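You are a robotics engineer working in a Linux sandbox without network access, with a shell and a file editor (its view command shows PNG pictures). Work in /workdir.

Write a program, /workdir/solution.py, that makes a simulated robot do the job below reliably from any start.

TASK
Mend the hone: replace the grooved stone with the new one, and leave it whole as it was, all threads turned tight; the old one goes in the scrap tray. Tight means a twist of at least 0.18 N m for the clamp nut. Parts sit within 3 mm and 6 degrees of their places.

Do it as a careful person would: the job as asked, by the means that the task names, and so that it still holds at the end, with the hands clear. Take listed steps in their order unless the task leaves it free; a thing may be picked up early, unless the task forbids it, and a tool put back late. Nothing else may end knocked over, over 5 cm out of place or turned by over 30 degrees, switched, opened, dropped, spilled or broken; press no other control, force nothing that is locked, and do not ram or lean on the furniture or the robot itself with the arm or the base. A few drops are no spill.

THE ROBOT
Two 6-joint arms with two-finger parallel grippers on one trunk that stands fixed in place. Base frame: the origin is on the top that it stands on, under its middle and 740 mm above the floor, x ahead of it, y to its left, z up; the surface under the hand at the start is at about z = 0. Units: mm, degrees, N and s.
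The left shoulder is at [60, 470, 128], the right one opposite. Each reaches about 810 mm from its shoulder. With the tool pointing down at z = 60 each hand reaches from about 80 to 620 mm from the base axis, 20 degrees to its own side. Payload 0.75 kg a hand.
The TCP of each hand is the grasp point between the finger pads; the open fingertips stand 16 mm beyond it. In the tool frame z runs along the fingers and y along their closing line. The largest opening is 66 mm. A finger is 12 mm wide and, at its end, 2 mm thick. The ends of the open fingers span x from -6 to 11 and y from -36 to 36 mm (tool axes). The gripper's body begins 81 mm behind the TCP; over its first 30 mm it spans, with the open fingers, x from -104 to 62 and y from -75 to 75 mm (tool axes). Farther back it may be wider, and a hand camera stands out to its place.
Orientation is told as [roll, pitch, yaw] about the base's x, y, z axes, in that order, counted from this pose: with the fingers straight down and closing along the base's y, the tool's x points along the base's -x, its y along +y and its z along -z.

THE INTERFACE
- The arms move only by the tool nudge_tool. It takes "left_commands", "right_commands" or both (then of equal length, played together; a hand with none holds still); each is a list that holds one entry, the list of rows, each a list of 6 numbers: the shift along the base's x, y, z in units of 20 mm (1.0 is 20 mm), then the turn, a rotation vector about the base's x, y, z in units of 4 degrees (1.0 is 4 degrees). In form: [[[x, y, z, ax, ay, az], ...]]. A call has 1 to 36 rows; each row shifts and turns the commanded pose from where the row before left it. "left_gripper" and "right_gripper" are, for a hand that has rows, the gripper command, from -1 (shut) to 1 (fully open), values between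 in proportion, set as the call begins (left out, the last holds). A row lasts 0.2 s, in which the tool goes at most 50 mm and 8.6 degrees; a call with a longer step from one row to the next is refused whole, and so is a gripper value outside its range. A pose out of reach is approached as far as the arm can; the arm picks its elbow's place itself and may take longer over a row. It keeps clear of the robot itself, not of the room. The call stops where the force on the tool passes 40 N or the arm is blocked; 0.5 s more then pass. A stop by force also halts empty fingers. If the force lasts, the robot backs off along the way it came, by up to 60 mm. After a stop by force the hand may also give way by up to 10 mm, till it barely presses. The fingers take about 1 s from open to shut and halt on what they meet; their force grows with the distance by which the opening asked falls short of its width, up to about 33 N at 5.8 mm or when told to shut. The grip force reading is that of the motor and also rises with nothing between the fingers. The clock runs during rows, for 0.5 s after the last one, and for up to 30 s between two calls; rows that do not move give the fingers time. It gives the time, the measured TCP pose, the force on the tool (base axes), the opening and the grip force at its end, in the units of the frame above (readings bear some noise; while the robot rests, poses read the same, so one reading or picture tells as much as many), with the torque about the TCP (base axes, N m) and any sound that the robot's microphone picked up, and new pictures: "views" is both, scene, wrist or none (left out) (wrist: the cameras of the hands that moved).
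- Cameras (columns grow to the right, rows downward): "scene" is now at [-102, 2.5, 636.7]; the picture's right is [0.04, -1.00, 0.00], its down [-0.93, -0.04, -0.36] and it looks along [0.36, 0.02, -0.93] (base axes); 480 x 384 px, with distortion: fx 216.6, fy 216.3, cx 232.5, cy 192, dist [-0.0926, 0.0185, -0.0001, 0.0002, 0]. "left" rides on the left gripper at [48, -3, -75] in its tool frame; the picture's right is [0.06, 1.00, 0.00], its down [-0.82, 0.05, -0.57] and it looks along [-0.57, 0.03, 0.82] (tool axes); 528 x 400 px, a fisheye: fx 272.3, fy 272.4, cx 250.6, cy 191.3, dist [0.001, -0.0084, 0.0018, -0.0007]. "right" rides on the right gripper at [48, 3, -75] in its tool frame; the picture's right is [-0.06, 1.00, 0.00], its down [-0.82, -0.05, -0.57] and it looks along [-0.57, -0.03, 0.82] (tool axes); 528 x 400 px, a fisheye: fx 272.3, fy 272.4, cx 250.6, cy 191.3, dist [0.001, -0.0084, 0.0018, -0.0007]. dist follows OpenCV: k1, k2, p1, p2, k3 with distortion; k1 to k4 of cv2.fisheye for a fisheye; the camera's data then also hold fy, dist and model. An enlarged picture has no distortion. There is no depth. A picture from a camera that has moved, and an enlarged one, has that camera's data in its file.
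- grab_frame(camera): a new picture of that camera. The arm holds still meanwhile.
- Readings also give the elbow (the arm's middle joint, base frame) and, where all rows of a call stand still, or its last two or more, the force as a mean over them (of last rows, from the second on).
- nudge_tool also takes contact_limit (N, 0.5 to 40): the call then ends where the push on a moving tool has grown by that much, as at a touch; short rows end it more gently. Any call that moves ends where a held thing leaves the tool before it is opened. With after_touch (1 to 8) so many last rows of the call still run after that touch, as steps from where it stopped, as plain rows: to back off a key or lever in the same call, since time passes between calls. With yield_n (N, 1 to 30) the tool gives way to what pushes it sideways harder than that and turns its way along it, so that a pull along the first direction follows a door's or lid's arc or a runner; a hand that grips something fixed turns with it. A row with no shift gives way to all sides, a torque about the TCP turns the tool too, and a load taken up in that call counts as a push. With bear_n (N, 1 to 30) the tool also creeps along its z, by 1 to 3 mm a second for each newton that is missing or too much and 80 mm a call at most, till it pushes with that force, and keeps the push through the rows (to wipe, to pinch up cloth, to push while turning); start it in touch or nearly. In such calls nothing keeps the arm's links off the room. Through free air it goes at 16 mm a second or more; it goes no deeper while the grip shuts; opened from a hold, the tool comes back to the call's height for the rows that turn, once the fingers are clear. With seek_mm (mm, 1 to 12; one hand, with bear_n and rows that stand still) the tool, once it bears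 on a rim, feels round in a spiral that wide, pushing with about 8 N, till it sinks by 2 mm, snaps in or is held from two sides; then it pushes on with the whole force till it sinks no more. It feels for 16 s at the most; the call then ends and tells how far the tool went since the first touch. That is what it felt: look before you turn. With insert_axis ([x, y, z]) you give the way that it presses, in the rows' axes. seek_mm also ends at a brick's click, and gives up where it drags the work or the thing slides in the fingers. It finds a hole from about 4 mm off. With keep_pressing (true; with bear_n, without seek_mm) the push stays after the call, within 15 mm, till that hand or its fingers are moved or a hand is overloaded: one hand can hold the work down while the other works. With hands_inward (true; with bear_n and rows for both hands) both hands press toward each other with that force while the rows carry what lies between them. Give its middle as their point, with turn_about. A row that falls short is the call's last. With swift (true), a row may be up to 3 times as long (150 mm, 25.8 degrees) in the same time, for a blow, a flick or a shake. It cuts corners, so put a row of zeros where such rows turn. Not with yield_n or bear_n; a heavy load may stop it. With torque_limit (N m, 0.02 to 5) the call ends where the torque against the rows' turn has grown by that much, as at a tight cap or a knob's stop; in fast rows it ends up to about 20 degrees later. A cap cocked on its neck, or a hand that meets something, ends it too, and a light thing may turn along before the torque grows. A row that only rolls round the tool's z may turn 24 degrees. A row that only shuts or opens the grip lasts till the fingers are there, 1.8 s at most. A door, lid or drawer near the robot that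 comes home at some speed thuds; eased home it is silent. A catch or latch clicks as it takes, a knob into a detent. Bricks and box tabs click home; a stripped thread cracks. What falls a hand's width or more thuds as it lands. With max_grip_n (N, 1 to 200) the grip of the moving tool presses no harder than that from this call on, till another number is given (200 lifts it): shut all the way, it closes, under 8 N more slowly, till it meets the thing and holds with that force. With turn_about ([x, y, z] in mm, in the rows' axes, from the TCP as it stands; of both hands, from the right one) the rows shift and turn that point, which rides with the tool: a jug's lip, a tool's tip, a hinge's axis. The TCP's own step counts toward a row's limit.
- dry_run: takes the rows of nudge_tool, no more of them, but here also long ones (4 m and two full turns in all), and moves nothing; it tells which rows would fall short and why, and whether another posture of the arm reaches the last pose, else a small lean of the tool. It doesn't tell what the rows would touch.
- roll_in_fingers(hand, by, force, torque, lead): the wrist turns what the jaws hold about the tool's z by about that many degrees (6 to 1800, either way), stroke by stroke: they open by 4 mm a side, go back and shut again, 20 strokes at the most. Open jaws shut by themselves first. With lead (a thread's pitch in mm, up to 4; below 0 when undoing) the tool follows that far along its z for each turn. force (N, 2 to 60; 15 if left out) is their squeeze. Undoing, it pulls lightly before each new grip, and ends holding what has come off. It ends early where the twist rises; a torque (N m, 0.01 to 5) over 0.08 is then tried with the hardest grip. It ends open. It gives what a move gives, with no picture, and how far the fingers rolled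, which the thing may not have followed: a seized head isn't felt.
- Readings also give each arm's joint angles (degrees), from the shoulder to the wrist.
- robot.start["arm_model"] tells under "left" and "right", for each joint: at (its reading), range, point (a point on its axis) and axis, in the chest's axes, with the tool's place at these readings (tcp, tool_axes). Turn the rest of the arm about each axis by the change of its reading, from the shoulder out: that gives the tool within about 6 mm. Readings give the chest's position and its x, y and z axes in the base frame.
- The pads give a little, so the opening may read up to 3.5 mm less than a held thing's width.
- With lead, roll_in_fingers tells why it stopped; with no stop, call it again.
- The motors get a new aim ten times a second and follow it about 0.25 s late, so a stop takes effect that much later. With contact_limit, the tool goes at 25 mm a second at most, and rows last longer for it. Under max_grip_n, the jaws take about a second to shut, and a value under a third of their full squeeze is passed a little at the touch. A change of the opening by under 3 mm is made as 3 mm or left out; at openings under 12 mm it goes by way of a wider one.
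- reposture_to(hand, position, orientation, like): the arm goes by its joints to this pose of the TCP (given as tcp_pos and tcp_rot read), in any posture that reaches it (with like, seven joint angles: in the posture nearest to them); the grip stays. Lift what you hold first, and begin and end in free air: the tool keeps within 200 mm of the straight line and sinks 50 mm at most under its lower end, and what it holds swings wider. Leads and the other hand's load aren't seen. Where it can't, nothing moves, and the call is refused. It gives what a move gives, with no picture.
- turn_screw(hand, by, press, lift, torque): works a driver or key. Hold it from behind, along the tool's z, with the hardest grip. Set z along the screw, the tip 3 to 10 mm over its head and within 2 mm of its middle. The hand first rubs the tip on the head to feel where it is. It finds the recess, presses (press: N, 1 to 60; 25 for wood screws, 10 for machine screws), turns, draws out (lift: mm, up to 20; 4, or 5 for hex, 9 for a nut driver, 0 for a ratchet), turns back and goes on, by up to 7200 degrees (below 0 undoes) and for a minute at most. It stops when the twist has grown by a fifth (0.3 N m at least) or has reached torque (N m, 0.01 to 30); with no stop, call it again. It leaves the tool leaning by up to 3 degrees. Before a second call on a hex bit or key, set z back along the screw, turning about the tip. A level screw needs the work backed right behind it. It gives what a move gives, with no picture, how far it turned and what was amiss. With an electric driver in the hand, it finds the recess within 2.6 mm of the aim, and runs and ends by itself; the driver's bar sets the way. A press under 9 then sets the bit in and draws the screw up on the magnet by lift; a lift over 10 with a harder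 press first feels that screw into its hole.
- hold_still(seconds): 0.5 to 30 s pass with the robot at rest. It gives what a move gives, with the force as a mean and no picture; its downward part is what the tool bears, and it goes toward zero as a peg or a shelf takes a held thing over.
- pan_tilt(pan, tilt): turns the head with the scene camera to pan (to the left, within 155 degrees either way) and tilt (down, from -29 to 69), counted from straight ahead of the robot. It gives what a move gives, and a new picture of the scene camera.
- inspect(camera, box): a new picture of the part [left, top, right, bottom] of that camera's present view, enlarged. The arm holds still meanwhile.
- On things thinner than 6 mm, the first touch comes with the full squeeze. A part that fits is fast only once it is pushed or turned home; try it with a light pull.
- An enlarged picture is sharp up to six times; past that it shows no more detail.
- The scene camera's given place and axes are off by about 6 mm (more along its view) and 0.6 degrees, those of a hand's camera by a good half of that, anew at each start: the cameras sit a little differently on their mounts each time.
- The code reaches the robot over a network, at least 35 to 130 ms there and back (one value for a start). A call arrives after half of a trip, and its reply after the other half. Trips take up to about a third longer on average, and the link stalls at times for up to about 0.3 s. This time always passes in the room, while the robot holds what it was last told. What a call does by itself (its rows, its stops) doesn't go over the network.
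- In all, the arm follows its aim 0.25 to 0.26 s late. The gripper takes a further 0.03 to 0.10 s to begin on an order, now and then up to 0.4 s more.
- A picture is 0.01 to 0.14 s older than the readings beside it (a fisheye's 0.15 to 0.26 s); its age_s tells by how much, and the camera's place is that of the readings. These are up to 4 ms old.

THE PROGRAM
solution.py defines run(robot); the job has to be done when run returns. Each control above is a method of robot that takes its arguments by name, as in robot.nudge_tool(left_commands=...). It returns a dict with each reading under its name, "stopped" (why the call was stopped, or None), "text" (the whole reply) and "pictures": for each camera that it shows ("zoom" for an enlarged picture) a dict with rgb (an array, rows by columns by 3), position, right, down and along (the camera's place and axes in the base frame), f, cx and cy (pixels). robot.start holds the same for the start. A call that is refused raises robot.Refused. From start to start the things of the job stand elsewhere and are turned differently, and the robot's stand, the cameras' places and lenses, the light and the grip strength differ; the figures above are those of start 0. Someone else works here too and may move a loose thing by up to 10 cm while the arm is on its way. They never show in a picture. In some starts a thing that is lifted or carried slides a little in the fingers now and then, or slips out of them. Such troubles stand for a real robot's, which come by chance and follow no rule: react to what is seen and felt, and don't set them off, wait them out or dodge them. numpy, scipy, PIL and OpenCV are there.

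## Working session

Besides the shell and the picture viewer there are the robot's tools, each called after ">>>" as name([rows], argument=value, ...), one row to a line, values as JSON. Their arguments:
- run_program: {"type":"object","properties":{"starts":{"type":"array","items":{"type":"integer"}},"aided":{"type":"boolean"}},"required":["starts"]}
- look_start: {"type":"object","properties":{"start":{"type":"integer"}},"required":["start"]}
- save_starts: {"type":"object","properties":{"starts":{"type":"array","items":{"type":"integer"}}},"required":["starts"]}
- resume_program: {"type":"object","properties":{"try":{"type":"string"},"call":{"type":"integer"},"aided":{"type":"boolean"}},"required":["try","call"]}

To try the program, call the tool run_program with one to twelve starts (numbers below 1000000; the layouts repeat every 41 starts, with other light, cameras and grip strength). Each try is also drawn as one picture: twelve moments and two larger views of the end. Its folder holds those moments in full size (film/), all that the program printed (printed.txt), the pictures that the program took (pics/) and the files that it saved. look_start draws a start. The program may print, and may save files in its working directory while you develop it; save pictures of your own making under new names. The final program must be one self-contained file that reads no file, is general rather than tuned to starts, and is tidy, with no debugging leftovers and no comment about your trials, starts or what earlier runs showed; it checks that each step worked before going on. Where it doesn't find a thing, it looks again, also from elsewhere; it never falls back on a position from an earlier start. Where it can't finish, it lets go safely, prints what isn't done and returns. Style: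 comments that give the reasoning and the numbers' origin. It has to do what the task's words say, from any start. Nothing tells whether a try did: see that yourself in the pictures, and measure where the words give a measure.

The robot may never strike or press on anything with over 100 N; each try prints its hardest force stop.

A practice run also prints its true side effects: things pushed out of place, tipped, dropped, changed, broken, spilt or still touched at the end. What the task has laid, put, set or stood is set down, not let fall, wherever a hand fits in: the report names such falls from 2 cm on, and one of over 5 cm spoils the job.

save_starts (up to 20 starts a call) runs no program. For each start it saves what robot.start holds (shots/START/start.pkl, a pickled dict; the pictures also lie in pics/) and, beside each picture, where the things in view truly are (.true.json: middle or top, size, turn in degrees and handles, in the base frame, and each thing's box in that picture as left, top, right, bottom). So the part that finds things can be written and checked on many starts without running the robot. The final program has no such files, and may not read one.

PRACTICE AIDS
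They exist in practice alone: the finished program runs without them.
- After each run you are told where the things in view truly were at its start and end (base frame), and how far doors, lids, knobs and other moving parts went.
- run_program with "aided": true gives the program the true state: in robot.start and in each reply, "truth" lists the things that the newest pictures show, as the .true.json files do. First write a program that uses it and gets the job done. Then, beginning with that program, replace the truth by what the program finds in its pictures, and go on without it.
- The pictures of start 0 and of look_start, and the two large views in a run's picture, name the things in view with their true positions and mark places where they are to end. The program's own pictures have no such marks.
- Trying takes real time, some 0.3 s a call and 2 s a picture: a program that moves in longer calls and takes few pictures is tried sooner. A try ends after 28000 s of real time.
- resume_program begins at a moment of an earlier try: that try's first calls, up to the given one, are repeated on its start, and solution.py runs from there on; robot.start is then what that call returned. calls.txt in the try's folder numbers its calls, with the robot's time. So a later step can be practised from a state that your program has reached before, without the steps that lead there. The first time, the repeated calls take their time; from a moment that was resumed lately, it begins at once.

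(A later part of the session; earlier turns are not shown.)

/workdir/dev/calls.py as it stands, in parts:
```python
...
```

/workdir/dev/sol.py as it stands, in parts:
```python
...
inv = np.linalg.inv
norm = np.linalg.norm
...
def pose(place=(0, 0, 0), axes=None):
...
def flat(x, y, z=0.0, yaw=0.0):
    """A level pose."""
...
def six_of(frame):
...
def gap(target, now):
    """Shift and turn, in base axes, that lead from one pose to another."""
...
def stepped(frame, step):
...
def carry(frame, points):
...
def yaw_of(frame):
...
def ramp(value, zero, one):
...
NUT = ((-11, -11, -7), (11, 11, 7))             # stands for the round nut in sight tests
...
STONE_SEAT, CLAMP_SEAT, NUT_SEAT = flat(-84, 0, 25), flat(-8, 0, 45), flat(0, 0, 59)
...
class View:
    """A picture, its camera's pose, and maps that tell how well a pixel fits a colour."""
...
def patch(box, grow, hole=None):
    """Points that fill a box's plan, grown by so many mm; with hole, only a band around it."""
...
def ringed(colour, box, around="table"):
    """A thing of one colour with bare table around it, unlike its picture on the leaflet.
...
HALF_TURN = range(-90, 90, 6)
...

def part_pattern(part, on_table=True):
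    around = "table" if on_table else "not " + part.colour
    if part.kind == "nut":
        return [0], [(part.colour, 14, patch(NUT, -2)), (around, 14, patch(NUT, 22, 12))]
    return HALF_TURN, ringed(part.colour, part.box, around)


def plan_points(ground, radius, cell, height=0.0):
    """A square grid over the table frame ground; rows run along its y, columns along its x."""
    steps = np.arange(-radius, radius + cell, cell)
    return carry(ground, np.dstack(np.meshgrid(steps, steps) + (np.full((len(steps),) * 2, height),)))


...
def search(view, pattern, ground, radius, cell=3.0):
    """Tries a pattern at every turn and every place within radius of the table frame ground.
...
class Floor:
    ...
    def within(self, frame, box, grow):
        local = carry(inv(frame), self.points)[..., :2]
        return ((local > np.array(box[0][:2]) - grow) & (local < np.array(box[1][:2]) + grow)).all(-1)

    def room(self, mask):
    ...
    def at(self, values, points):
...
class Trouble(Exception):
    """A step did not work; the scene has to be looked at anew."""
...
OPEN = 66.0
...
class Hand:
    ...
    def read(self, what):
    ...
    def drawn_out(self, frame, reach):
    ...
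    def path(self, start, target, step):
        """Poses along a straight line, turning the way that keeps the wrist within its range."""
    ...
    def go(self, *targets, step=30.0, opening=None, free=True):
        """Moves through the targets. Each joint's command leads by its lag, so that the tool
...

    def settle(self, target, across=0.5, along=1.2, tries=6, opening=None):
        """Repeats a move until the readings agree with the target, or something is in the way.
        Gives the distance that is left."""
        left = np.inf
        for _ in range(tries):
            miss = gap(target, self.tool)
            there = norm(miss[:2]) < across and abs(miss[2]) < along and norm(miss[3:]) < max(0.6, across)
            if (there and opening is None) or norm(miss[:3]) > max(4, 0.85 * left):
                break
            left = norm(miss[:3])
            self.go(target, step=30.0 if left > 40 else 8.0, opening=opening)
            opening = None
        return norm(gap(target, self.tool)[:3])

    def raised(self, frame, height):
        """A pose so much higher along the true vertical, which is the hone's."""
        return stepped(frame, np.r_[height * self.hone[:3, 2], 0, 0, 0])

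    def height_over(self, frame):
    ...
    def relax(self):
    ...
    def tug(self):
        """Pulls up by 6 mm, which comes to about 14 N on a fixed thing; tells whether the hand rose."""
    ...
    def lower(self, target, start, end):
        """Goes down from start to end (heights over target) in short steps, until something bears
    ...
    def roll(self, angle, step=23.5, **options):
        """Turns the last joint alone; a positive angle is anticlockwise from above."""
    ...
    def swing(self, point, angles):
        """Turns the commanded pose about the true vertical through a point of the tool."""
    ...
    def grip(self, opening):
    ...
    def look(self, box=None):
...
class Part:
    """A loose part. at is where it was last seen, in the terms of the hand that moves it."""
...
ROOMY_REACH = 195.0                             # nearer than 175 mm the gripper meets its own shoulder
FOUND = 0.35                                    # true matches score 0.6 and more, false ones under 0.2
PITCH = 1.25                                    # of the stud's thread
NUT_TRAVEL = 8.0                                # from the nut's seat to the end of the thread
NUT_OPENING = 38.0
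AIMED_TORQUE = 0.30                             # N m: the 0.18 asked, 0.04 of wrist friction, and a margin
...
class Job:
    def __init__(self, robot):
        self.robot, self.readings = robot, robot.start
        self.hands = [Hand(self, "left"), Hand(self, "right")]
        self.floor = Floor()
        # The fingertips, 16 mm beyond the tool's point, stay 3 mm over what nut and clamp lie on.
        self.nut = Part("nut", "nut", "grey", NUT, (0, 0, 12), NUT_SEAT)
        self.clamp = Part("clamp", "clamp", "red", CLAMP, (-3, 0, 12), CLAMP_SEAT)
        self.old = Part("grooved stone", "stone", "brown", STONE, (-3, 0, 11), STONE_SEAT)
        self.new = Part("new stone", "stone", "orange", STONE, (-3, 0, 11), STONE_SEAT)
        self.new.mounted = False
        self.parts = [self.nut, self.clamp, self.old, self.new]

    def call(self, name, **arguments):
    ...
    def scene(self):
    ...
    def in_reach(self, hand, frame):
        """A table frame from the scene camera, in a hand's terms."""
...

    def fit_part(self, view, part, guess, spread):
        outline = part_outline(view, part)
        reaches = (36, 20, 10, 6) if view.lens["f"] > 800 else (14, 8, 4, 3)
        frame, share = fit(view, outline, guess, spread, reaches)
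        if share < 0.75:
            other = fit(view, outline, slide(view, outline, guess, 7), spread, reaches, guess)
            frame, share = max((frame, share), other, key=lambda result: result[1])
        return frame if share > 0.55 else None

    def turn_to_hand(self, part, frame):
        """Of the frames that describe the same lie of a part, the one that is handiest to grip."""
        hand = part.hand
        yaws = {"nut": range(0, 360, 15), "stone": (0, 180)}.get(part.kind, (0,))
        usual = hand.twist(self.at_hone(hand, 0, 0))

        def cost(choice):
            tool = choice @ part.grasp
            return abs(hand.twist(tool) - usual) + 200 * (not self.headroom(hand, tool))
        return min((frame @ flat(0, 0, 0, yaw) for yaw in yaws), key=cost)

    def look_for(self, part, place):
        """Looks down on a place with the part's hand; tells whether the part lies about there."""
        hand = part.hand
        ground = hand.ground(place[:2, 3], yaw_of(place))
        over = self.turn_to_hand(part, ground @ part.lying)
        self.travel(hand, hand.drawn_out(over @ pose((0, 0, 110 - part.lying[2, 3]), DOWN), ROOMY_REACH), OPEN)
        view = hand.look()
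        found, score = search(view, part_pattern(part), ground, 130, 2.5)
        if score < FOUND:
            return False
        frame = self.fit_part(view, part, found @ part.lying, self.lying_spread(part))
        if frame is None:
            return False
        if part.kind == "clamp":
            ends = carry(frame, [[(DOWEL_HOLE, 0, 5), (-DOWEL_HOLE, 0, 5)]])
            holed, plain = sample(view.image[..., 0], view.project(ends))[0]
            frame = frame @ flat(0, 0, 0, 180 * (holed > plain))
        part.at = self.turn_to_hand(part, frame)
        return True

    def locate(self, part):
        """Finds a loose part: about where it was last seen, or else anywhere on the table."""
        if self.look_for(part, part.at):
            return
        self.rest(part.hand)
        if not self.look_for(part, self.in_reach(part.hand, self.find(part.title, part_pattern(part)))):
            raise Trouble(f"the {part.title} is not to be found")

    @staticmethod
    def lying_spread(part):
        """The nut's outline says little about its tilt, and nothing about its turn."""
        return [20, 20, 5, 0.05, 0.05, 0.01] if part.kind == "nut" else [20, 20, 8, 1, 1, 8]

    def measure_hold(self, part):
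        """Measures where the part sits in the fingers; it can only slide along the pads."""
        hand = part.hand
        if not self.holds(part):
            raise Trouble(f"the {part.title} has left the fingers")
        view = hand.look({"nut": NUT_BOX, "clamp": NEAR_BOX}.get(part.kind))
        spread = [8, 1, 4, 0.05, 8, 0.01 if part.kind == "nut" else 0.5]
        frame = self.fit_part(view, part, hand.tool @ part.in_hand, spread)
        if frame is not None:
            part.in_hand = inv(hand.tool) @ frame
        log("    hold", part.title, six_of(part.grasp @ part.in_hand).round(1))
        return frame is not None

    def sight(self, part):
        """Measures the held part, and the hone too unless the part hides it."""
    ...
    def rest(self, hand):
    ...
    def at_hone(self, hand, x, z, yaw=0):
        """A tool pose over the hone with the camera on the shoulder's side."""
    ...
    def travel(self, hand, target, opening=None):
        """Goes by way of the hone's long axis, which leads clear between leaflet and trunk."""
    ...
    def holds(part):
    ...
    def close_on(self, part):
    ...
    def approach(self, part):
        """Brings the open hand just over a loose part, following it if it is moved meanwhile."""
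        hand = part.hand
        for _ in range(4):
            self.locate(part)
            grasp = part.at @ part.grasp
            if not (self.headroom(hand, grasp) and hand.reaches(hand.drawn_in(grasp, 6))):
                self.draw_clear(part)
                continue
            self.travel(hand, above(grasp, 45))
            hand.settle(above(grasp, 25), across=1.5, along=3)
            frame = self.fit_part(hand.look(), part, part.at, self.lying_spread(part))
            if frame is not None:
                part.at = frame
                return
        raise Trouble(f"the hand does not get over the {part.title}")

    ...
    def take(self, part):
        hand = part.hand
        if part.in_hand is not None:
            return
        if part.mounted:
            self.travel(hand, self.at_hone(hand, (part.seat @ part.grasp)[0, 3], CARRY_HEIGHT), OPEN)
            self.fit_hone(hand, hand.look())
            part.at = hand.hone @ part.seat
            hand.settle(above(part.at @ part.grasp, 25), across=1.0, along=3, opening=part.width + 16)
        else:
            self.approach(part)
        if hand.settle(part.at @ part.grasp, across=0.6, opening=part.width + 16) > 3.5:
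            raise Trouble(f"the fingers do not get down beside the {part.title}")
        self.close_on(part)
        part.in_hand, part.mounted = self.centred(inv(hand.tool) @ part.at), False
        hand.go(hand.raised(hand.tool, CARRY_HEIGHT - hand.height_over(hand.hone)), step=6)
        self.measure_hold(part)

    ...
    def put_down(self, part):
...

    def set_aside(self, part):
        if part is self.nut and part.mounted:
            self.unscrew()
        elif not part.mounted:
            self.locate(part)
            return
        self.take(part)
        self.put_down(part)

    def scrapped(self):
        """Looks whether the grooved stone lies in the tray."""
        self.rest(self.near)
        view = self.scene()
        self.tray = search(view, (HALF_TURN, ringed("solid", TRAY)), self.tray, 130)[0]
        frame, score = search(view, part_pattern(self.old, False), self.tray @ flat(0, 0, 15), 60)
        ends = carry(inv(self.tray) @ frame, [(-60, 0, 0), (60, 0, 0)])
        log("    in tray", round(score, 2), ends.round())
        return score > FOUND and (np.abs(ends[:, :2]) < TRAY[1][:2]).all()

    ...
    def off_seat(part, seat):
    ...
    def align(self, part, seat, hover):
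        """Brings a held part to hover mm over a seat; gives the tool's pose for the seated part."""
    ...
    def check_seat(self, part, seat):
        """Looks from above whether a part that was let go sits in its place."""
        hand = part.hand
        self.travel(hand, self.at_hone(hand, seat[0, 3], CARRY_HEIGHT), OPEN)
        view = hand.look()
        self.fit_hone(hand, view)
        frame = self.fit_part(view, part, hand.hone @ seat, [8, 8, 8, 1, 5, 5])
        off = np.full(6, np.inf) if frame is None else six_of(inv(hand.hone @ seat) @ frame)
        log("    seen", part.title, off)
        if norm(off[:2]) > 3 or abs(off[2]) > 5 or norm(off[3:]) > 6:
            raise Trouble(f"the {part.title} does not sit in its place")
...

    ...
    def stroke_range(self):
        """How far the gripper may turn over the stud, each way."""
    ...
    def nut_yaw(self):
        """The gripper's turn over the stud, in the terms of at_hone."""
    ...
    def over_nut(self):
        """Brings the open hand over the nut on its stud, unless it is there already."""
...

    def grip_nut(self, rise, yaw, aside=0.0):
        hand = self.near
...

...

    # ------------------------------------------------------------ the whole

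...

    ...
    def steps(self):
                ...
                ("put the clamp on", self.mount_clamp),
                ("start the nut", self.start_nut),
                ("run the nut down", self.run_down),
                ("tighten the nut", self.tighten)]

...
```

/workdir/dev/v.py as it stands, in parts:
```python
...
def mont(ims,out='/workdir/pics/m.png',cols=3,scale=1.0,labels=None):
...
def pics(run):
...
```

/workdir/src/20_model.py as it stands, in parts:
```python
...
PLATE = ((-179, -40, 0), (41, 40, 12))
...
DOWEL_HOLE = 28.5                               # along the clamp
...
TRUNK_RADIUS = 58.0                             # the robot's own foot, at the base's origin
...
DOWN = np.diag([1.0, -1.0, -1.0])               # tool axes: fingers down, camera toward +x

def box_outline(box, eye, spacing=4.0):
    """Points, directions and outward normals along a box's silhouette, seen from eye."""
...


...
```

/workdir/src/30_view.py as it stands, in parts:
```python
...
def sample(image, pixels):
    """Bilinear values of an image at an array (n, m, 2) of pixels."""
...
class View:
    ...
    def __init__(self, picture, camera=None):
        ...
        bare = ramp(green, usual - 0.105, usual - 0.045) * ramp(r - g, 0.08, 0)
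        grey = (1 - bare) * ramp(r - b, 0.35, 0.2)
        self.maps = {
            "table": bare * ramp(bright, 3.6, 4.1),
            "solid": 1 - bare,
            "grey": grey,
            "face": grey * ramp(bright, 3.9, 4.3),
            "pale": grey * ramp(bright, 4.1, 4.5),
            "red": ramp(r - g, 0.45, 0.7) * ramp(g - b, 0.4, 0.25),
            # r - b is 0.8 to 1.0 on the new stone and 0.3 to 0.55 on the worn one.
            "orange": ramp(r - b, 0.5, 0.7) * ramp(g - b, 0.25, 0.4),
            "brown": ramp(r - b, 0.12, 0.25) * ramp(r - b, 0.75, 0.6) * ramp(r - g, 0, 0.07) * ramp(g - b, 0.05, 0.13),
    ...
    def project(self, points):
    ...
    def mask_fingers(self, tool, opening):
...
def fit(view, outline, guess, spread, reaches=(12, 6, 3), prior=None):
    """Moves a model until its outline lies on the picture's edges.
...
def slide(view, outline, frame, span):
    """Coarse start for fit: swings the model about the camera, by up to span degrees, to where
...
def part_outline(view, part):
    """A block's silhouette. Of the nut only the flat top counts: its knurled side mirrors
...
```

>>> run_program(starts=[0,3], aided=true)

```text
start 0: the program ran to its end; ended at 186 s after 109 calls; force stops 0; side effects: none; picture: runs/037_start0/film.png
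truly, at the start (base frame, mm): new stone middle [109.0, 317.0, 13.0], turned 39.0 degrees; stone clamp middle [95.0, -51.0, 45.0], turned -90.0 degrees; clamp nut middle [95.0, -59.0, 59.0], turned -90.0 degrees; grooved stone middle [95.0, 25.0, 25.0], turned -90.0 degrees; tray top [12.0, -238.0, 4.0], turned -98.0 degrees; honing leaflet middle [316.0, -89.0, 133.0], turned -90.0 degrees; scrap tray middle [12.0, -238.0, 13.0], turned -98.0 degrees
truly, at the end (base frame, mm): new stone middle [109.0, 317.0, 13.0], turned 39.0 degrees; stone clamp middle [95.0, -51.0, 45.0], turned -90.0 degrees; clamp nut middle [95.0, -59.0, 62.0], turned -38.0 degrees; grooved stone middle [95.0, 25.0, 25.0], turned -90.0 degrees; tray top [12.0, -238.0, 4.0], turned -98.0 degrees; scrap tray middle [12.0, -238.0, 13.0], turned -98.0 degrees; honing leaflet middle [316.0, -89.0, 133.0], turned -90.0 degrees; largest rawhide disc middle [-185.0, -430.0, 7.0], turned -79.0 degrees
  [61] stopped: stopped in row 8 (right hand): the held thing left the tool; the commanded pose is now the measured one
take the nut off: the right arm was stopped (stopped in row 8 (right hand): the held thing left the tool; the commanded pose is now the measured one) 62
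take the nut off: the nut is not to be found 73
take the nut off: the nut is not to be found 83
take the nut off: the nut is not to be found 93
take the nut off: the nut is not to be found 103
GAVE UP take the nut off

start 3: the program ran to its end; ended at 480 s after 269 calls; force stops 0; side effects: none; picture: runs/037_start3/film.png
truly, at the start (base frame, mm): new stone middle [274.0, 232.0, 13.0], turned -76.0 degrees; stone clamp middle [145.0, -1.0, 45.0], turned -90.0 degrees; clamp nut middle [145.0, -9.0, 59.0], turned -90.0 degrees; grooved stone middle [145.0, 75.0, 25.0], turned -90.0 degrees; tray top [111.0, -247.0, 4.0], turned -80.0 degrees; honing leaflet middle [462.0, 52.0, 133.0], turned -87.0 degrees; scrap tray middle [111.0, -247.0, 13.0], turned -80.0 degrees
truly, at the end (base frame, mm): new stone middle [144.0, 76.0, 25.0], turned -90.0 degrees; stone clamp middle [145.0, -1.0, 45.0], turned -90.0 degrees; clamp nut middle [212.0, -108.0, 7.0], turned 149.0 degrees; grooved stone middle [110.0, -240.0, 17.0], turned -81.0 degrees; tray top [111.0, -247.0, 4.0], turned -80.0 degrees; scrap tray middle [111.0, -247.0, 13.0], turned -80.0 degrees; honing leaflet middle [462.0, 52.0, 133.0], turned -87.0 degrees
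scrap the grooved stone: the fingers do not get down beside the grooved stone 119
start the nut: the nut is not to be found 225
start the nut: the nut is not to be found 235
start the nut: the nut is not to be found 245
start the nut: the nut is not to be found 256
start the nut: the nut is not to be found 266
GAVE UP start the nut
```

```bash
cd /workdir; python3 dev/calls.py 037_start0 50 64 right | cut -c1-230 | sed 's/\["right joints.*\]"\]//' ; tail -8 runs/037_start0/log.txt; echo; python3 dev/calls.py 037_start3 113 120 right | cut -c1-150; awk '$1>=213 && $1<=226' runs/037_start3/log.txt; grep -E 'hold|spot|put at|off|seen|tray' runs/037_start3/log.txt
```

```text
50 nudge 84.1 [94.4, -58.8, 74.1] [0.2, -0.2, 121.1] F [0.4, -3.1, 2.2] w 24.1 9 [  0.    0.    0.    1.   -6.2 194.9] 
51 nudge 85.7 [94.5, -58.9, 74.5] [0.2, 0.0, 121.2] F [1.1, 4.6, -15.1] w 24.1 5 [ 0.6 -1.3  6.3 -0.3 -0.1 -0.7] 
52 nudge 87.1 [94.5, -58.9, 74.5] [0.3, 0.0, 121.2] F [0.0, 2.3, -0.4] w 24.1 4 [ 0.1  0.1 -5.6 -0.2 -0.1  0.1] 
53 nudge 88.0 [94.9, -58.9, 74.6] [0.1, 0.1, 121.2] F [0.1, 1.6, -0.8] w 38.2 1 [0. 0. 0. 0. 0. 0.] 
54 nudge 90.4 [94.6, -59.4, 74.8] [-0.2, -0.2, -72.8] F [-0.4, -0.5, 0.0] w 38.2 9 [   0.     0.     0.    -0.2    4.4 -194.4] 
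55 nudge 91.8 [93.2, -57.2, 74.0] [-0.3, 0.6, -73.4] F [-0.4, 1.4, -0.3] w 38.2 4 [-0.6  1.1  0.1  0.5  0.2  0. ] 
56 nudge 93.2 [94.2, -59.0, 74.1] [-0.4, 0.1, -73.4] F [0.2, -1.7, -1.3] w 38.2 4 [ 0.3 -0.3  0.3 -0.  -0.   0.1] 
57 nudge 94.6 [94.1, -57.5, 74.3] [-0.2, 0.5, -73.3] F [-0.7, -0.9, -0.1] w 38.2 4 [-0.2  0.5  0.2  0.2 -0.   0.1] 
58 nudge 95.6 [93.7, -57.5, 74.3] [-0.3, 0.5, -73.3] F [-0.4, 0.3, -1.0] w 24.8 1 [0. 0. 0. 0. 0. 0.] 
59 nudge 98.0 [94.4, -58.9, 74.9] [0.3, -0.2, 121.3] F [0.3, -3.2, 0.1] w 24.8 9 [  0.    0.    0.    0.8  -6.2 194.9] 
60 nudge 99.5 [94.6, -59.3, 77.1] [0.5, 0.2, 121.6] F [-0.1, 3.1, -10.1] w 24.8 5 [ 0.5 -1.4  6.4 -0.4  0.  -0.4] 
61 nudge 101.5 [96.2, -59.2, 98.7] [0.3, 0.6, 121.8] F [0.9, 0.8, -3.0] w 0.0 9 [ 0.3 -0.9 16.2 -0.4 -0.   0.3] ["right joints allow a turn about the tool's z of: [210.0, -130.0]", 'stopped in row 8 (right hand): the held thing le
62 repos 102.3 [96.0, -59.3, 97.4] [0.5, 0.7, 121.8] F [0.0, -0.1, 2.2] w 0.0 1 [0 0 0 0 0 0] 
63 repos 103.1 [96.0, -59.9, 95.9] [0.6, 0.9, 121.8] F [-0.4, 1.0, 2.1] w 0.0 1 [0 0 0 0 0 0] 
64 nudge 104.5 [95.7, -60.3, 95.9] [0.7, 0.9, 121.8] F [0.1, -0.1, 1.1] w 0.0 4 [ 0.3  2.7  7.5  1.2 -0.1 -0. ] 
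98     search grey table 0.50 [124. -87.] -58
98     fit 0.38 [-0.1 -1.2 -1.1 -0.   0.  -0. ]
98     fit 0.35 [ 0.5 -0.2 -1.1  0.3 -0.2 -0.2]
100     search grey table 0.62 [-150.  -64.] 0
103     search grey table 0.77 [ -29. -161.] 0
103     fit 0.41 [ 4.7  8.2  1.1 -0.   0.   0. ]
103     fit 0.41 [ 3.5 -0.2  4.2 -2.1  0.7  1.1]
103 == state 103 t 185.4 gave up

113 nudge 198.4 [147.7, 77.3, 105.3] [1.0, 0.0, 87.5] F [-0.6, -3.6, -1.1] w 65.6 21 [-92.3 258.1  55.9  -0.    0.9  -1.8] ["right joints allow a turn
114 grab_frame right
115 nudge 200.4 [147.2, 75.4, 61.7] [0.9, 0.1, 87.6] F [0.9, 1.6, 0.0] w 52.5 6 [ -2.4   0.4 -41.3   0.   -0.    0.3] ["right joints allow a turn abou
116 nudge 201.8 [145.8, 76.0, 62.0] [1.0, -0.1, 87.9] F [-0.3, -2.2, -0.4] w 52.5 4 [-1.   0.7  1.   0.1  0.   0.1] ["right joints allow a turn about 
117 nudge 203.8 [143.8, 75.9, 39.2] [1.0, 0.0, 87.8] F [-0.2, 1.3, -0.5] w 52.5 7 [ -0.4   1.  -24.4  -0.   -0.   -0. ] ["right joints allow a turn ab
118 nudge 205.2 [145.1, 76.6, 40.1] [1.0, -0.1, 87.8] F [-1.2, -3.7, -0.4] w 52.5 4 [ 0.7  0.4 -0.5  0.  -0.   0. ] ["right joints allow a turn about 
119 nudge 206.5 [145.5, 76.5, 33.6] [1.1, 0.3, 87.8] F [0.2, 5.5, 0.1] w 52.5 4 [ 0.1 -0.  -0.8 -0.  -0.   0. ] ["right joints allow a turn about the 
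120 repos 207.3 [145.4, 75.8, 30.5] [1.1, 0.6, 87.8] F [0.2, -0.1, 7.2] w 52.5 1 [0 0 0 0 0 0] 
213     fit 0.76 [ 0.1  0.4 -1.1 -0.   0.  -0.2]
215     off clamp [-0.72  0.12  1.13 -0.22 -0.01  0.01]
219     fit 0.92 [-0.  -0.6  0.2  0.   0.   0.1]
219     fit 1.00 [-0.6  0.3  0.8  0.2 -0.   0.1]
219     seen clamp [-0.59  0.33  0.75  0.19 -0.02  0.09]
219 == state 219 t 383.5 5 put the clamp on
221     search grey table 0.77 [177. -41.] -105
221     fit 0.38 [ 1.4 -0.8  0.8  0.   0.  -0. ]
221     fit 0.43 [ 2.6 -0.6  0.1  0.   0.4  0. ]
223     search grey table 0.61 [ 210. -108.] 0
225     search grey table 0.80 [174. -42.] 0
225     fit 0.39 [ 0.7 -3.   0.4  0.  -0.   0. ]
225     fit 0.39 [-0.3 -1.7  1.3  0.5  0.2  0.2]
78     spot [ 210. -110.] 69.92249 169.92249
80     hold nut [-0.8 -0.   0.1  0.   0.6 -0. ]
89     put at -0.3
91 == state 91 t 160.3 1 take the nut off
98     hold clamp [ 0.2 -0.1  0.3  0.   0.1  0.3]
99     spot [ 235. -190.] 71.968994 151.89148
101     hold clamp [ 0.3 -0.1  0.4 -0.   0.2  0.4]
110     put at -0.4
112 == state 112 t 193.6 2 take the clamp off
131     hold grooved stone [-0.   0.1  0.6 -0.   0.1 -0.2]
134     hold grooved stone [ 0.1  0.   0.6  0.   0.1 -0.3]
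149     put at -0.8
153     in tray 0.93 [[-66.  -3.  15.]
166     hold new stone [-0.2  0.1 -0.2 -0.   0.   0.2]
170     hold new stone [-0.4  0.1 -0.1 -0.  -0.1  0.2]
176     hold new stone [-0.   0.   0.6 -0.  -1.5  0.2]
178     off new stone [ 1.04 -1.43  0.65 -0.11  0.12  0.2 ]
182     seen new stone [ 0.41  0.78  0.17  0.07  0.11 -0.  ]
194     hold clamp [-0.6 -0.1  0.8  0.   0.2 -0.2]
198     hold clamp [-0.7 -0.1  0.8  0.   0.  -0.3]
206     hold clamp [-0.7 -0.1  0.8  0.   0.  -0.2]
212     hold clamp [-0.7 -0.1  0.8  0.  -0.  -0.2]
215     off clamp [-0.72  0.12  1.13 -0.22 -0.01  0.01]
219     seen clamp [-0.59  0.33  0.75  0.19 -0.02  0.09]
```

```bash
cd /workdir/dev; python3 - <<'E'
from v import *
from sol import *
ims=[];lab=[]
for run,ids in(('037_start3',(221,223)),('037_start0',(68,70,71,73))):
    for i,c,p,last,tr in pics(run):
        if i in ids:
            ims+=[p['rgb']];lab+=[f'{run} {i}']
mont(ims,cols=3,scale=1,labels=lab)
E
```

```text
(no output)
```

View /workdir/pics/m.png

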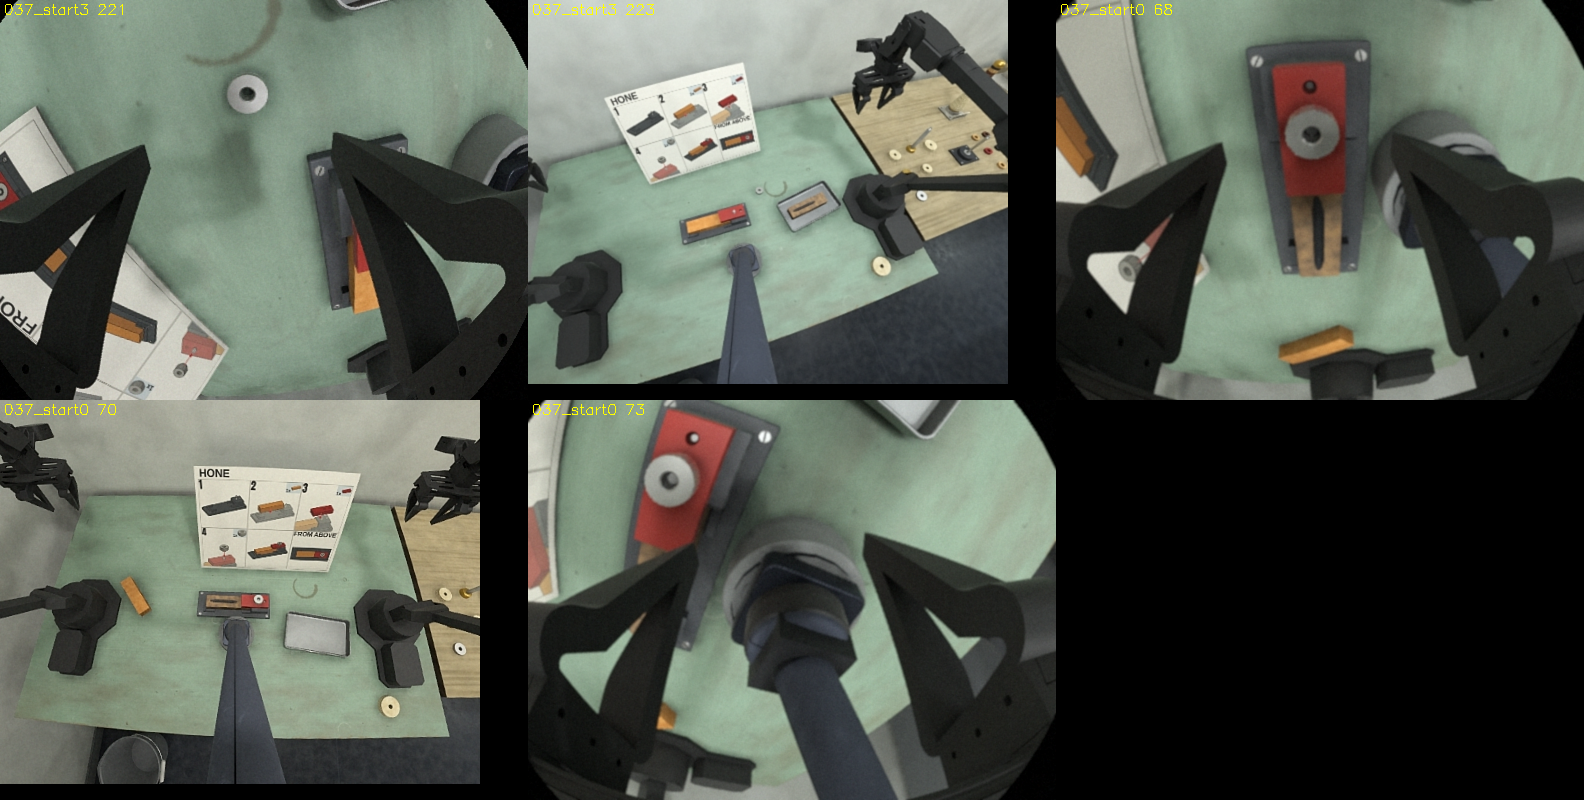

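```bash
cd /workdir/dev; cat > t11.py <<'E'
from v import *
from sol import *
import glob,os
np.set_printoptions(precision=2,suppress=True,linewidth=200)
ims=[]
for run in sorted(glob.glob('/workdir/runs/03[27]_*')):
    run=os.path.basename(run);out={}
    for i,c,p,last,tr in pics(run):
        if not tr or p['f']>400: continue
        t=next((t for t in tr if t['name']=='clamp nut'),None)
        if not t or (c!='scene' and last[c+'_gripper_width']<50): continue
        bx=t.get('box');
        if bx is None: continue
        if isinstance(bx,dict): bx=bx.get(c)
        if bx is None: continue
        V=View(p);l,tp,r,b=[int(round(x)) for x in bx]
        if min(l,tp)<5 or r>520 or b>380: continue
        tab=np.median(V.maps['bright'][V.maps['table']>0.8])
        B=V.maps['bright'][tp:b+1,l:r+1]
        key=(c=='scene',t['centre'][2]>30)
        out.setdefault(key,[]).append(np.percentile(B,70)-tab)
        if c!='scene' and len(out[key])<=2: ims.append(cv2.resize(p['rgb'][max(tp-10,0):b+10,max(l-10,0):r+10],(90,90)))
    print(run,{k:np.array(v[:6]) for k,v in out.items()})
mont(ims,cols=14)
E
python3 t11.py
```

```text
032_start0 {}
032_start10 {}
032_start2 {}
032_start3 {}
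032_start4 {}
032_start5 {}
032_start6 {}
032_start8 {}
037_start0 {}
037_start3 {}Traceback (most recent call last):
  File "/workdir/dev/t11.py", line 24, in <module>
    mont(ims,cols=14)
    ~~~~^^^^^^^^^^^^^
  File "/workdir/dev/v.py", line 5, in mont
    w=max(i.shape[1] for i in ims);h=max(i.shape[0] for i in ims)
ValueError: max() iterable argument is empty
```

View /workdir/pics/m.png

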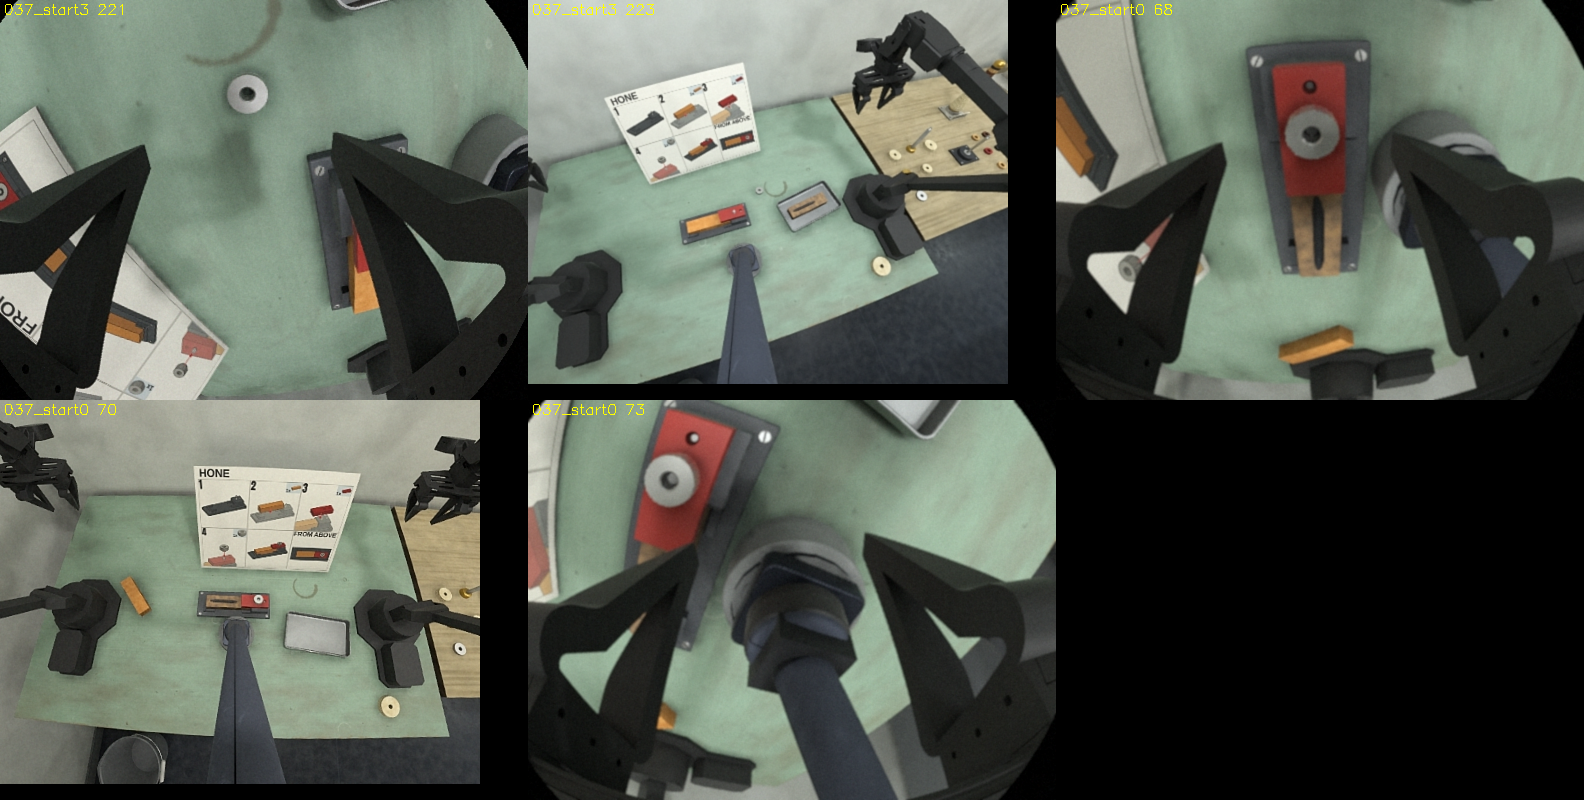

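```bash
cd /workdir; python3 - <<'E'
p='src/30_view.py';s=open(p).read()
s=s.replace('''        grey = (1 - bare) * ramp(r - b, 0.35, 0.2)
''','''        grey = (1 - bare) * ramp(r - b, 0.35, 0.2)
        level = np.median(bright[table]) if table.sum() > 500 else 5.0
''')
s=s.replace('''            "face": grey * ramp(bright, 3.9, 4.3),
            "pale": grey * ramp(bright, 4.1, 4.5),
''','''            "pale": grey * ramp(bright, 4.1, 4.5),
            # The nut is about as bright as the table, the hone's iron less than half so.
            "steel": grey * ramp(bright - level, -0.6, -0.35),
''')
open(p,'w').write(s)
p='src/35_search.py';s=open(p).read()
a=s.index('def part_pattern');b=s.index('def plan_points')
s=s[:a]+'''def part_pattern(part, on_table=True):
    if part.kind != "nut":
        return HALF_TURN, ringed(part.colour, part.box, "table" if on_table else "not " + part.colour)
    # A ring of steel with none beyond it in any quarter, unlike the corner of something larger.
    points = patch(NUT, 18)
    radius, quarter = norm(points, axis=1), np.arctan2(*points.T) // (np.pi / 2) % 4
    beyond = [("not steel", 14, points[(radius > 20) & (radius < 29) & (quarter == k)]) for k in range(4)]
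    return [0], [("steel", 14, points[(radius > 6) & (radius < 11)])] + beyond


'''+s[b:]
open(p,'w').write(s)
E
sh build.sh; cd dev; cat > t11.py <<'E'
from v import *
from sol import *
import glob,os
np.set_printoptions(precision=2,suppress=True,linewidth=200)
ims=[];lab=[]
nut=Part("nut", "nut", "grey", NUT, (0, 0, 12), NUT_SEAT)
for run in sorted(glob.glob('/workdir/runs/03[27]_*')):
    run=os.path.basename(run);n={}
    for i,c,p,last,tr in pics(run):
        if not tr or p['f']>400 or i<8: continue
        t=next((t for t in tr if t['name']=='clamp nut'),None)
        if not t or (c!='scene' and (last[c+'_gripper_width']<50 or np.hypot(*(np.array(last[c+'_tcp_pos'][:2])-t['centre'][:2]))>90)): continue
        key=(c=='scene',t['centre'][2]>30);n[key]=n.get(key,0)+1
        if n[key]>(1 if key[1] else 2) or (c=='scene' and key[1]): continue
        V=View(p)
        if c!='scene':
            R=Rotation.from_euler("xyz", last[c+"_tcp_rot"], degrees=True).as_matrix();V.mask_fingers(pose(last[c+'_tcp_pos'],R@np.diag([-1.,1,-1])),last[c+'_gripper_width'])
        z=t['centre'][2]-7
        F,s=search(V,part_pattern(nut),flat(*t['centre'][:2],z),130,2.5) if c!='scene' else search(V,part_pattern(nut),flat(150,0),480,4.)
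        u,v_=V.project(F[:3,3]+[0,0,14]).astype(int);w=45 if c!='scene' else 20
        crop=np.pad(p['rgb'],((w,w),(w,w),(0,0)))[v_:v_+2*w,u:u+2*w]
        ims.append(cv2.resize(crop,(110,110)));lab.append('%.2f %.0f'%(s,norm(F[:2,3]-t['centre'][:2])))
mont(ims,cols=12,labels=lab)
E
python3 t11.py
```

```text
(no output)
```

View /workdir/pics/m.png

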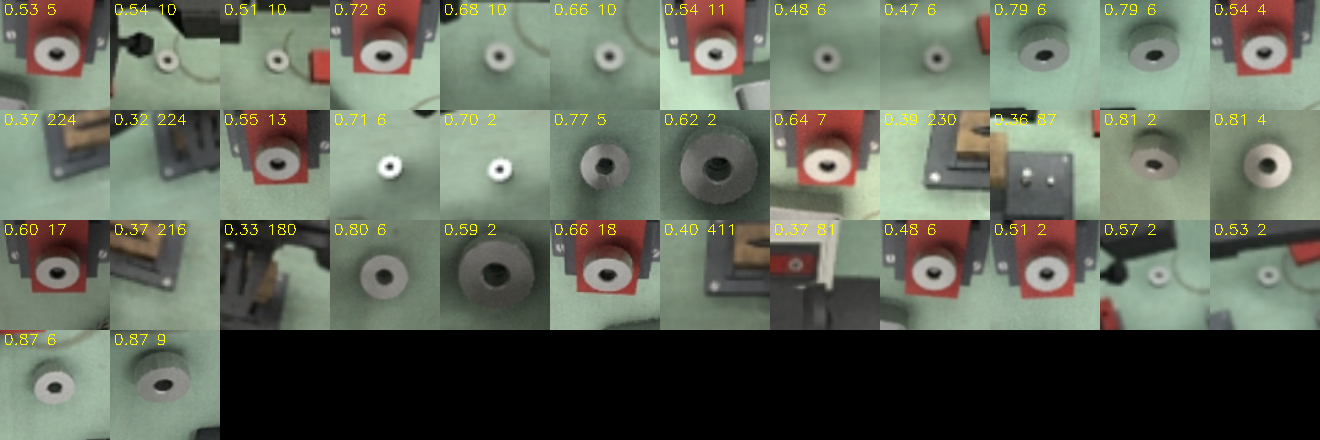

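```bash
cd /workdir; cat > dev/ed.py <<'E'
class F:
    def __init__(s,name): s.p='/workdir/src/'+name;s.s=open(s.p).read()
    def rep(s,a,b,n=1):
        assert s.s.count(a)>=1,('missing',a[:70]); assert n!=1 or s.s.count(a)==1,('many',a[:70])
        s.s=s.s.replace(a,b);return s
    def cut(s,a,b,new):
        i=s.s.index(a);j=s.s.index(b,i+1) if b else len(s.s);s.s=s.s[:i]+new+s.s[j:];return s
    def save(s): open(s.p,'w').write(s.s)
E
cd dev; python3 - <<'E'
from ed import F
F('30_view.py').rep('''            "pale": grey''','''            "face": grey * ramp(bright, 3.9, 4.3),
            "pale": grey''').save()
F('35_search.py').rep('''    beyond = [("not steel", 14,''','''    around = "table" if on_table else "not steel"
    beyond = [(around, 14,''').save()
f=F('40_hand.py').cut('    def settle','    def raised','''    def settle(self, target, across=0.5, along=1.5, tries=6, opening=None):
        """Repeats a move until the readings agree with the target, or something is in the way.
        Gives the shift that is left."""
        for _ in range(tries):
            before, miss = self.tool, gap(target, self.tool)
            level = abs(miss[2]) < along
            if level and norm(miss[:2]) < across and norm(miss[3:]) < max(0.6, across) and opening is None:
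                break
            # The shoulder moves in jerks, so a height that will do is left alone.
            self.go(stepped(target, -miss * [0, 0, level, 0, 0, 0]),
                    step=30.0 if norm(miss[:3]) > 40 else 8.0, opening=opening)
            opening = None
            if norm(gap(target, self.tool)[:3]) > 5 and norm(gap(self.tool, before)[:3]) < 1.5:
                break
        return gap(target, self.tool)[:3]

''').save()
f=F('50_job.py')
f.rep('''        self.parts = [''','''        self.rise = 0.0                         # of the nut over its seat, while it is on the stud
        self.parts = [''')
f.cut('    def look_for','    @staticmethod\n    def lying_spread','''    def spot(self, part, view, ground):
        """A part's pose in a hand's picture: on the bare table, or else wherever it has fallen."""
        found, score = search(view, part_pattern(part), ground, 130, 2.5)
        if score > FOUND:
            frame, share = self.fit_part(view, part, found @ part.lying, self.lying_spread(part))
            if share > 0.7:
                return frame
        best, hone = (None, 0.6), part.hand.hone
        for support in SUPPORTS:
            found, score = search(view, part_pattern(part, False), ground @ flat(0, 0, support), 130, 2.5)
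            if support:
                likely = inside(carry(inv(hone), found[:3, 3]), PLATE, 25)
            else:
                likely = self.floor.at(self.leaflet_room, found[:3, 3] + self.hone[:3, 3] - hone[:3, 3]) > 0
            if score > FOUND and likely:
                spread = np.array(self.lying_spread(part)) * [1, 1, 2, 8, 8, 1]
                best = max(best, self.fit_part(view, part, found @ part.lying, spread), key=lambda result: result[1])
        return best[0]

    def look_for(self, part, place):
        """Looks down on a place with the part's hand; tells whether the part lies about there."""
        hand = part.hand
        ground = hand.ground(place[:2, 3], yaw_of(place))
        over = self.turn_to_hand(part, ground @ part.lying) @ pose((0, 0, 110 - part.lying[2, 3]), DOWN)
        over[:2, 3] *= max(1, (TRUNK_RADIUS + 45) / norm(over[:2, 3]))
        self.travel(hand, hand.drawn_out(over, ROOMY_REACH), OPEN)
        view = hand.look()
        frame = self.spot(part, view, ground)
        if frame is None:
            return False
        if part.kind == "clamp":
            ends = carry(frame, [[(DOWEL_HOLE, 0, 5), (-DOWEL_HOLE, 0, 5)]])
            holed, plain = sample(view.image[..., 0], view.project(ends))[0]
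            frame = frame @ flat(0, 0, 0, 180 * (holed > plain))
        part.at = self.turn_to_hand(part, frame)
        log("    found", part.title, six_of(inv(hand.hone) @ frame).round(1))
        return True

    def locate(self, part):
        """Finds a loose part: about where it was last seen, on the table, on the hone or in the tray."""
        hand = part.hand
        if self.look_for(part, part.at):
            return
        self.rest(hand)
        ground, score = search(self.scene(), part_pattern(part), flat(150, 0), 400, 3.0)
        places = [self.in_reach(hand, ground)] * int(score > FOUND)
        for place in places + [hand.hone @ flat(-50, 0), self.in_reach(hand, self.tray)]:
            if self.look_for(part, place):
                return
        raise Trouble(f"the {part.title} is not to be found")

''')
f.cut('    def fit_part','    def turn_to_hand','''    @staticmethod
    def fit_part(view, part, guess, spread):
        """Gives a part's pose near a guess, and the share of its outline that bears it out."""
        outline = part_outline(view, part)
        reaches = (36, 20, 10, 6) if view.lens["f"] > 800 else (14, 8, 4, 3)
        first = fit(view, outline, guess, spread, reaches)
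        if first[1] > 0.75:
            return first
        second = fit(view, outline, slide(view, outline, guess, 7), spread, reaches, guess)
        return max(first, second, key=lambda result: result[1])

''')
f.rep('''        frame = self.fit_part(view, part, hand.tool @ part.in_hand, spread)
        if frame is not None:
            part.in_hand = inv(hand.tool) @ frame
        log("    hold", part.title, six_of(part.grasp @ part.in_hand).round(1))
        return frame is not None
''','''        frame, share = self.fit_part(view, part, hand.tool @ part.in_hand, spread)
        if share > FITS:
            part.in_hand = inv(hand.tool) @ frame
        log("    hold", part.title, six_of(part.grasp @ part.in_hand).round(1))
        return share > FITS
''')
f.rep('''            frame = self.fit_part(hand.look(), part, part.at, self.lying_spread(part))
            if frame is not None:
''','''            frame, share = self.fit_part(hand.look(), part, part.at, self.lying_spread(part))
            if share > FITS:
''')
f.rep('''        frame = self.fit_part(view, part, hand.hone @ seat, [8, 8, 8, 1, 5, 5])
        off = np.full(6, np.inf) if frame is None else six_of(inv(hand.hone @ seat) @ frame)
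''','''        frame, share = self.fit_part(view, part, hand.hone @ seat, [8, 8, 8, 1, 5, 5])
        off = six_of(inv(hand.hone @ seat) @ frame)
''').rep('if norm(off[:2]) > 3 or abs(off[2]) > 5','if share < FITS or norm(off[:2]) > 3 or abs(off[2]) > 5')
f.rep('''PITCH = 1.25 ''','''FITS = 0.55                                     # the least share of an outline that must be seen
SUPPORTS = (0, 12, 38, 52)                      # heights of table, plate, stone or block, and clamp
PITCH = 1.25 ''')
f.rep('''        if hand.settle(part.at @ part.grasp, across=0.6, opening=part.width + 16) > 3.5:''','''        miss = hand.settle(part.at @ part.grasp, across=0.6, along=2, opening=part.width + 16)
        if norm(miss[:2]) > 3 or abs(miss[2]) > 4.5:''')
f.cut('    def set_aside','    def scrapped','''    def on_stud(self):
        """Whether the nut is on its stud; if that is in doubt, it is looked for."""
        nut = self.nut
        if not nut.mounted:
            self.locate(nut)
            off = carry(inv(self.near.hone @ NUT_SEAT), nut.at[:3, 3])
            nut.mounted = norm(off[:2]) < 4 and off[2] > -6
            self.rise = np.clip(off[2], 0, NUT_TRAVEL)
        return nut.mounted

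    def set_aside(self, part):
        """Takes a part off the hone; one that has fallen beside it may stay there."""
        if part is self.nut and self.on_stud():
            self.unscrew()
        elif not part.mounted:
            self.locate(part)
            if not inside(carry(inv(part.hand.hone), part.at[:3, 3]), PLATE, 35):
                return
        self.take(part)
        self.put_down(part)

''')
f.cut('    def grip_nut','    # ------------------------------------------------------------ the whole','''    def grip_nut(self, yaw, aside=0.0):
        hand = self.near
        hand.roll(yaw - self.nut_yaw())
        hand.settle(self.at_hone(hand, 0, (NUT_SEAT @ self.nut.grasp)[2, 3] + self.rise, yaw) @ pose((-aside, 0, 0)))
        self.close_on(self.nut)

    def gauge_nut(self, expected):
        """Measures how high the gripped nut stands on the stud, which is expected to be about so much."""
        hand, nut = self.near, self.nut
        middle = carry(inv(hand.tool) @ hand.hone @ NUT_SEAT, (0, 0, expected))
        nut.in_hand = pose(middle * [1, 0, 1], DOWN)
        self.measure_hold(nut)
        self.rise = self.off_seat(nut, NUT_SEAT)[2]
        log("    rise", round(expected, 1), round(self.rise, 1))

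    def release_nut(self):
        self.nut.in_hand = None
        self.near.grip(NUT_OPENING)

    def nut_lifts(self):
        """Tugs at the gripped nut; the picture tells a nut that rises from fingers that slide."""
        hand, before, rise = self.near, self.near.tool, self.rise
        if not hand.tug():
            return False
        self.gauge_nut(rise + hand.height_over(before))
        if self.rise > rise + 1.5:
            return True
        hand.relax()
        return False

    def unscrew(self):
        hand, nut = self.near, self.nut
        first, last = self.stroke_range()
        self.over_nut()
        for _ in range(0, 12 * 360, last - first):
            self.grip_nut(first)
            hand.roll(last - first)
            self.gauge_nut(min(self.rise + PITCH * (last - first) / 360, NUT_TRAVEL))
            if self.rise > NUT_TRAVEL - 2 and self.nut_lifts():
                nut.mounted = False
                hand.go(hand.raised(hand.tool, 20), step=5)
                hand.roll(-last)
                return
            self.release_nut()
        raise Trouble("the nut does not come off")

    def start_nut(self):
        hand, nut = self.near, self.nut
        self.take(nut)
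        seat = inv(hand.hone) @ self.at_hone(hand, 0, NUT_SEAT[2, 3]) @ pose(axes=DOWN)
        hand.lower(self.align(nut, seat, 14), 14, 2)
        self.sight(nut)
        off = self.off_seat(nut, seat)
        log("    off nut", off)
        if norm(off[:2]) > 1.8 or off[2] > NUT_TRAVEL + 1.5 or norm(off[3:5]) > 4:
            raise Trouble("the nut misses the stud")
        hand.go(hand.raised(hand.tool, -2), free=False)
        hand.swing(nut.in_hand[:3, 3], np.linspace(0, max(self.stroke_range()[0], -60), 9)[1:])
        self.gauge_nut(off[2])
        if self.nut_lifts():
            raise Trouble("the thread does not catch")
        nut.mounted = True
        self.release_nut()

    def mount_nut(self):
        hand = self.near
        if not self.on_stud():
            self.start_nut()
        first, last = self.stroke_range()
        self.over_nut()
        for _ in range(0, 12 * 360, last - first):
            self.grip_nut(last)
            snug = hand.roll(first - last, step=12, torque_limit=0.12)
            if snug:
                hand.relax()
            self.gauge_nut(max(self.rise - PITCH * (last - self.nut_yaw()) / 360, 0))
            log("    stroke", round(last - self.nut_yaw()), snug, hand.opening)
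            self.release_nut()
            if snug and self.rise < 2:
                return
        raise Trouble("the nut does not come to its seat")

    def tighten(self):
        hand = self.near
        self.over_nut()
        # The pads hold best 2.5 mm off the tool's point, where they are widest.
        self.grip_nut(min(self.stroke_range()[1], 45), aside=2.5)
        for _ in range(25):
            hand.swing((2.5, 0, 0), [-3])
            torques = [hand.read("torque")[2]]
            torques += [self.call("hold_still", seconds=0.5)[f"{hand.name}_torque"][2] for _ in range(3)]
            log("    tighten", round(self.nut_yaw()), torques, hand.opening)
            if np.mean(torques) > AIMED_TORQUE or not self.holds(self.nut):
                break
        hand.relax()
        self.release_nut()
        if np.mean(torques) <= AIMED_TORQUE:
            raise Trouble("the fingers slip before the nut is tight")
        hand.go(hand.raised(hand.tool, 40))
        self.rest(hand)

''')
f.rep('''                ("start the nut", self.start_nut),
                ("run the nut down", self.run_down),
''','''                ("screw the nut on", self.mount_nut),
''')
f.save()
F('20_model.py').rep('def box_outline','''def inside(point, box, margin=0.0):
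    """Whether points lie over a box's plan, grown by a margin."""
    plan = np.array(box, float)[:, :2]
    return ((point[..., :2] > plan[0] - margin) & (point[..., :2] < plan[1] + margin)).all(-1)


def box_outline''').save()
F('35_search.py').rep('''        local = carry(inv(frame), self.points)[..., :2]
        return ((local > np.array(box[0][:2]) - grow) & (local < np.array(box[1][:2]) + grow)).all(-1)
''','''        return inside(carry(inv(frame), self.points), box, grow)
''').save()
E
cd ..; sh build.sh; python3 -c "
import sys; sys.path.insert(0,'dev')
import sol"
```

```text
(no output)
```

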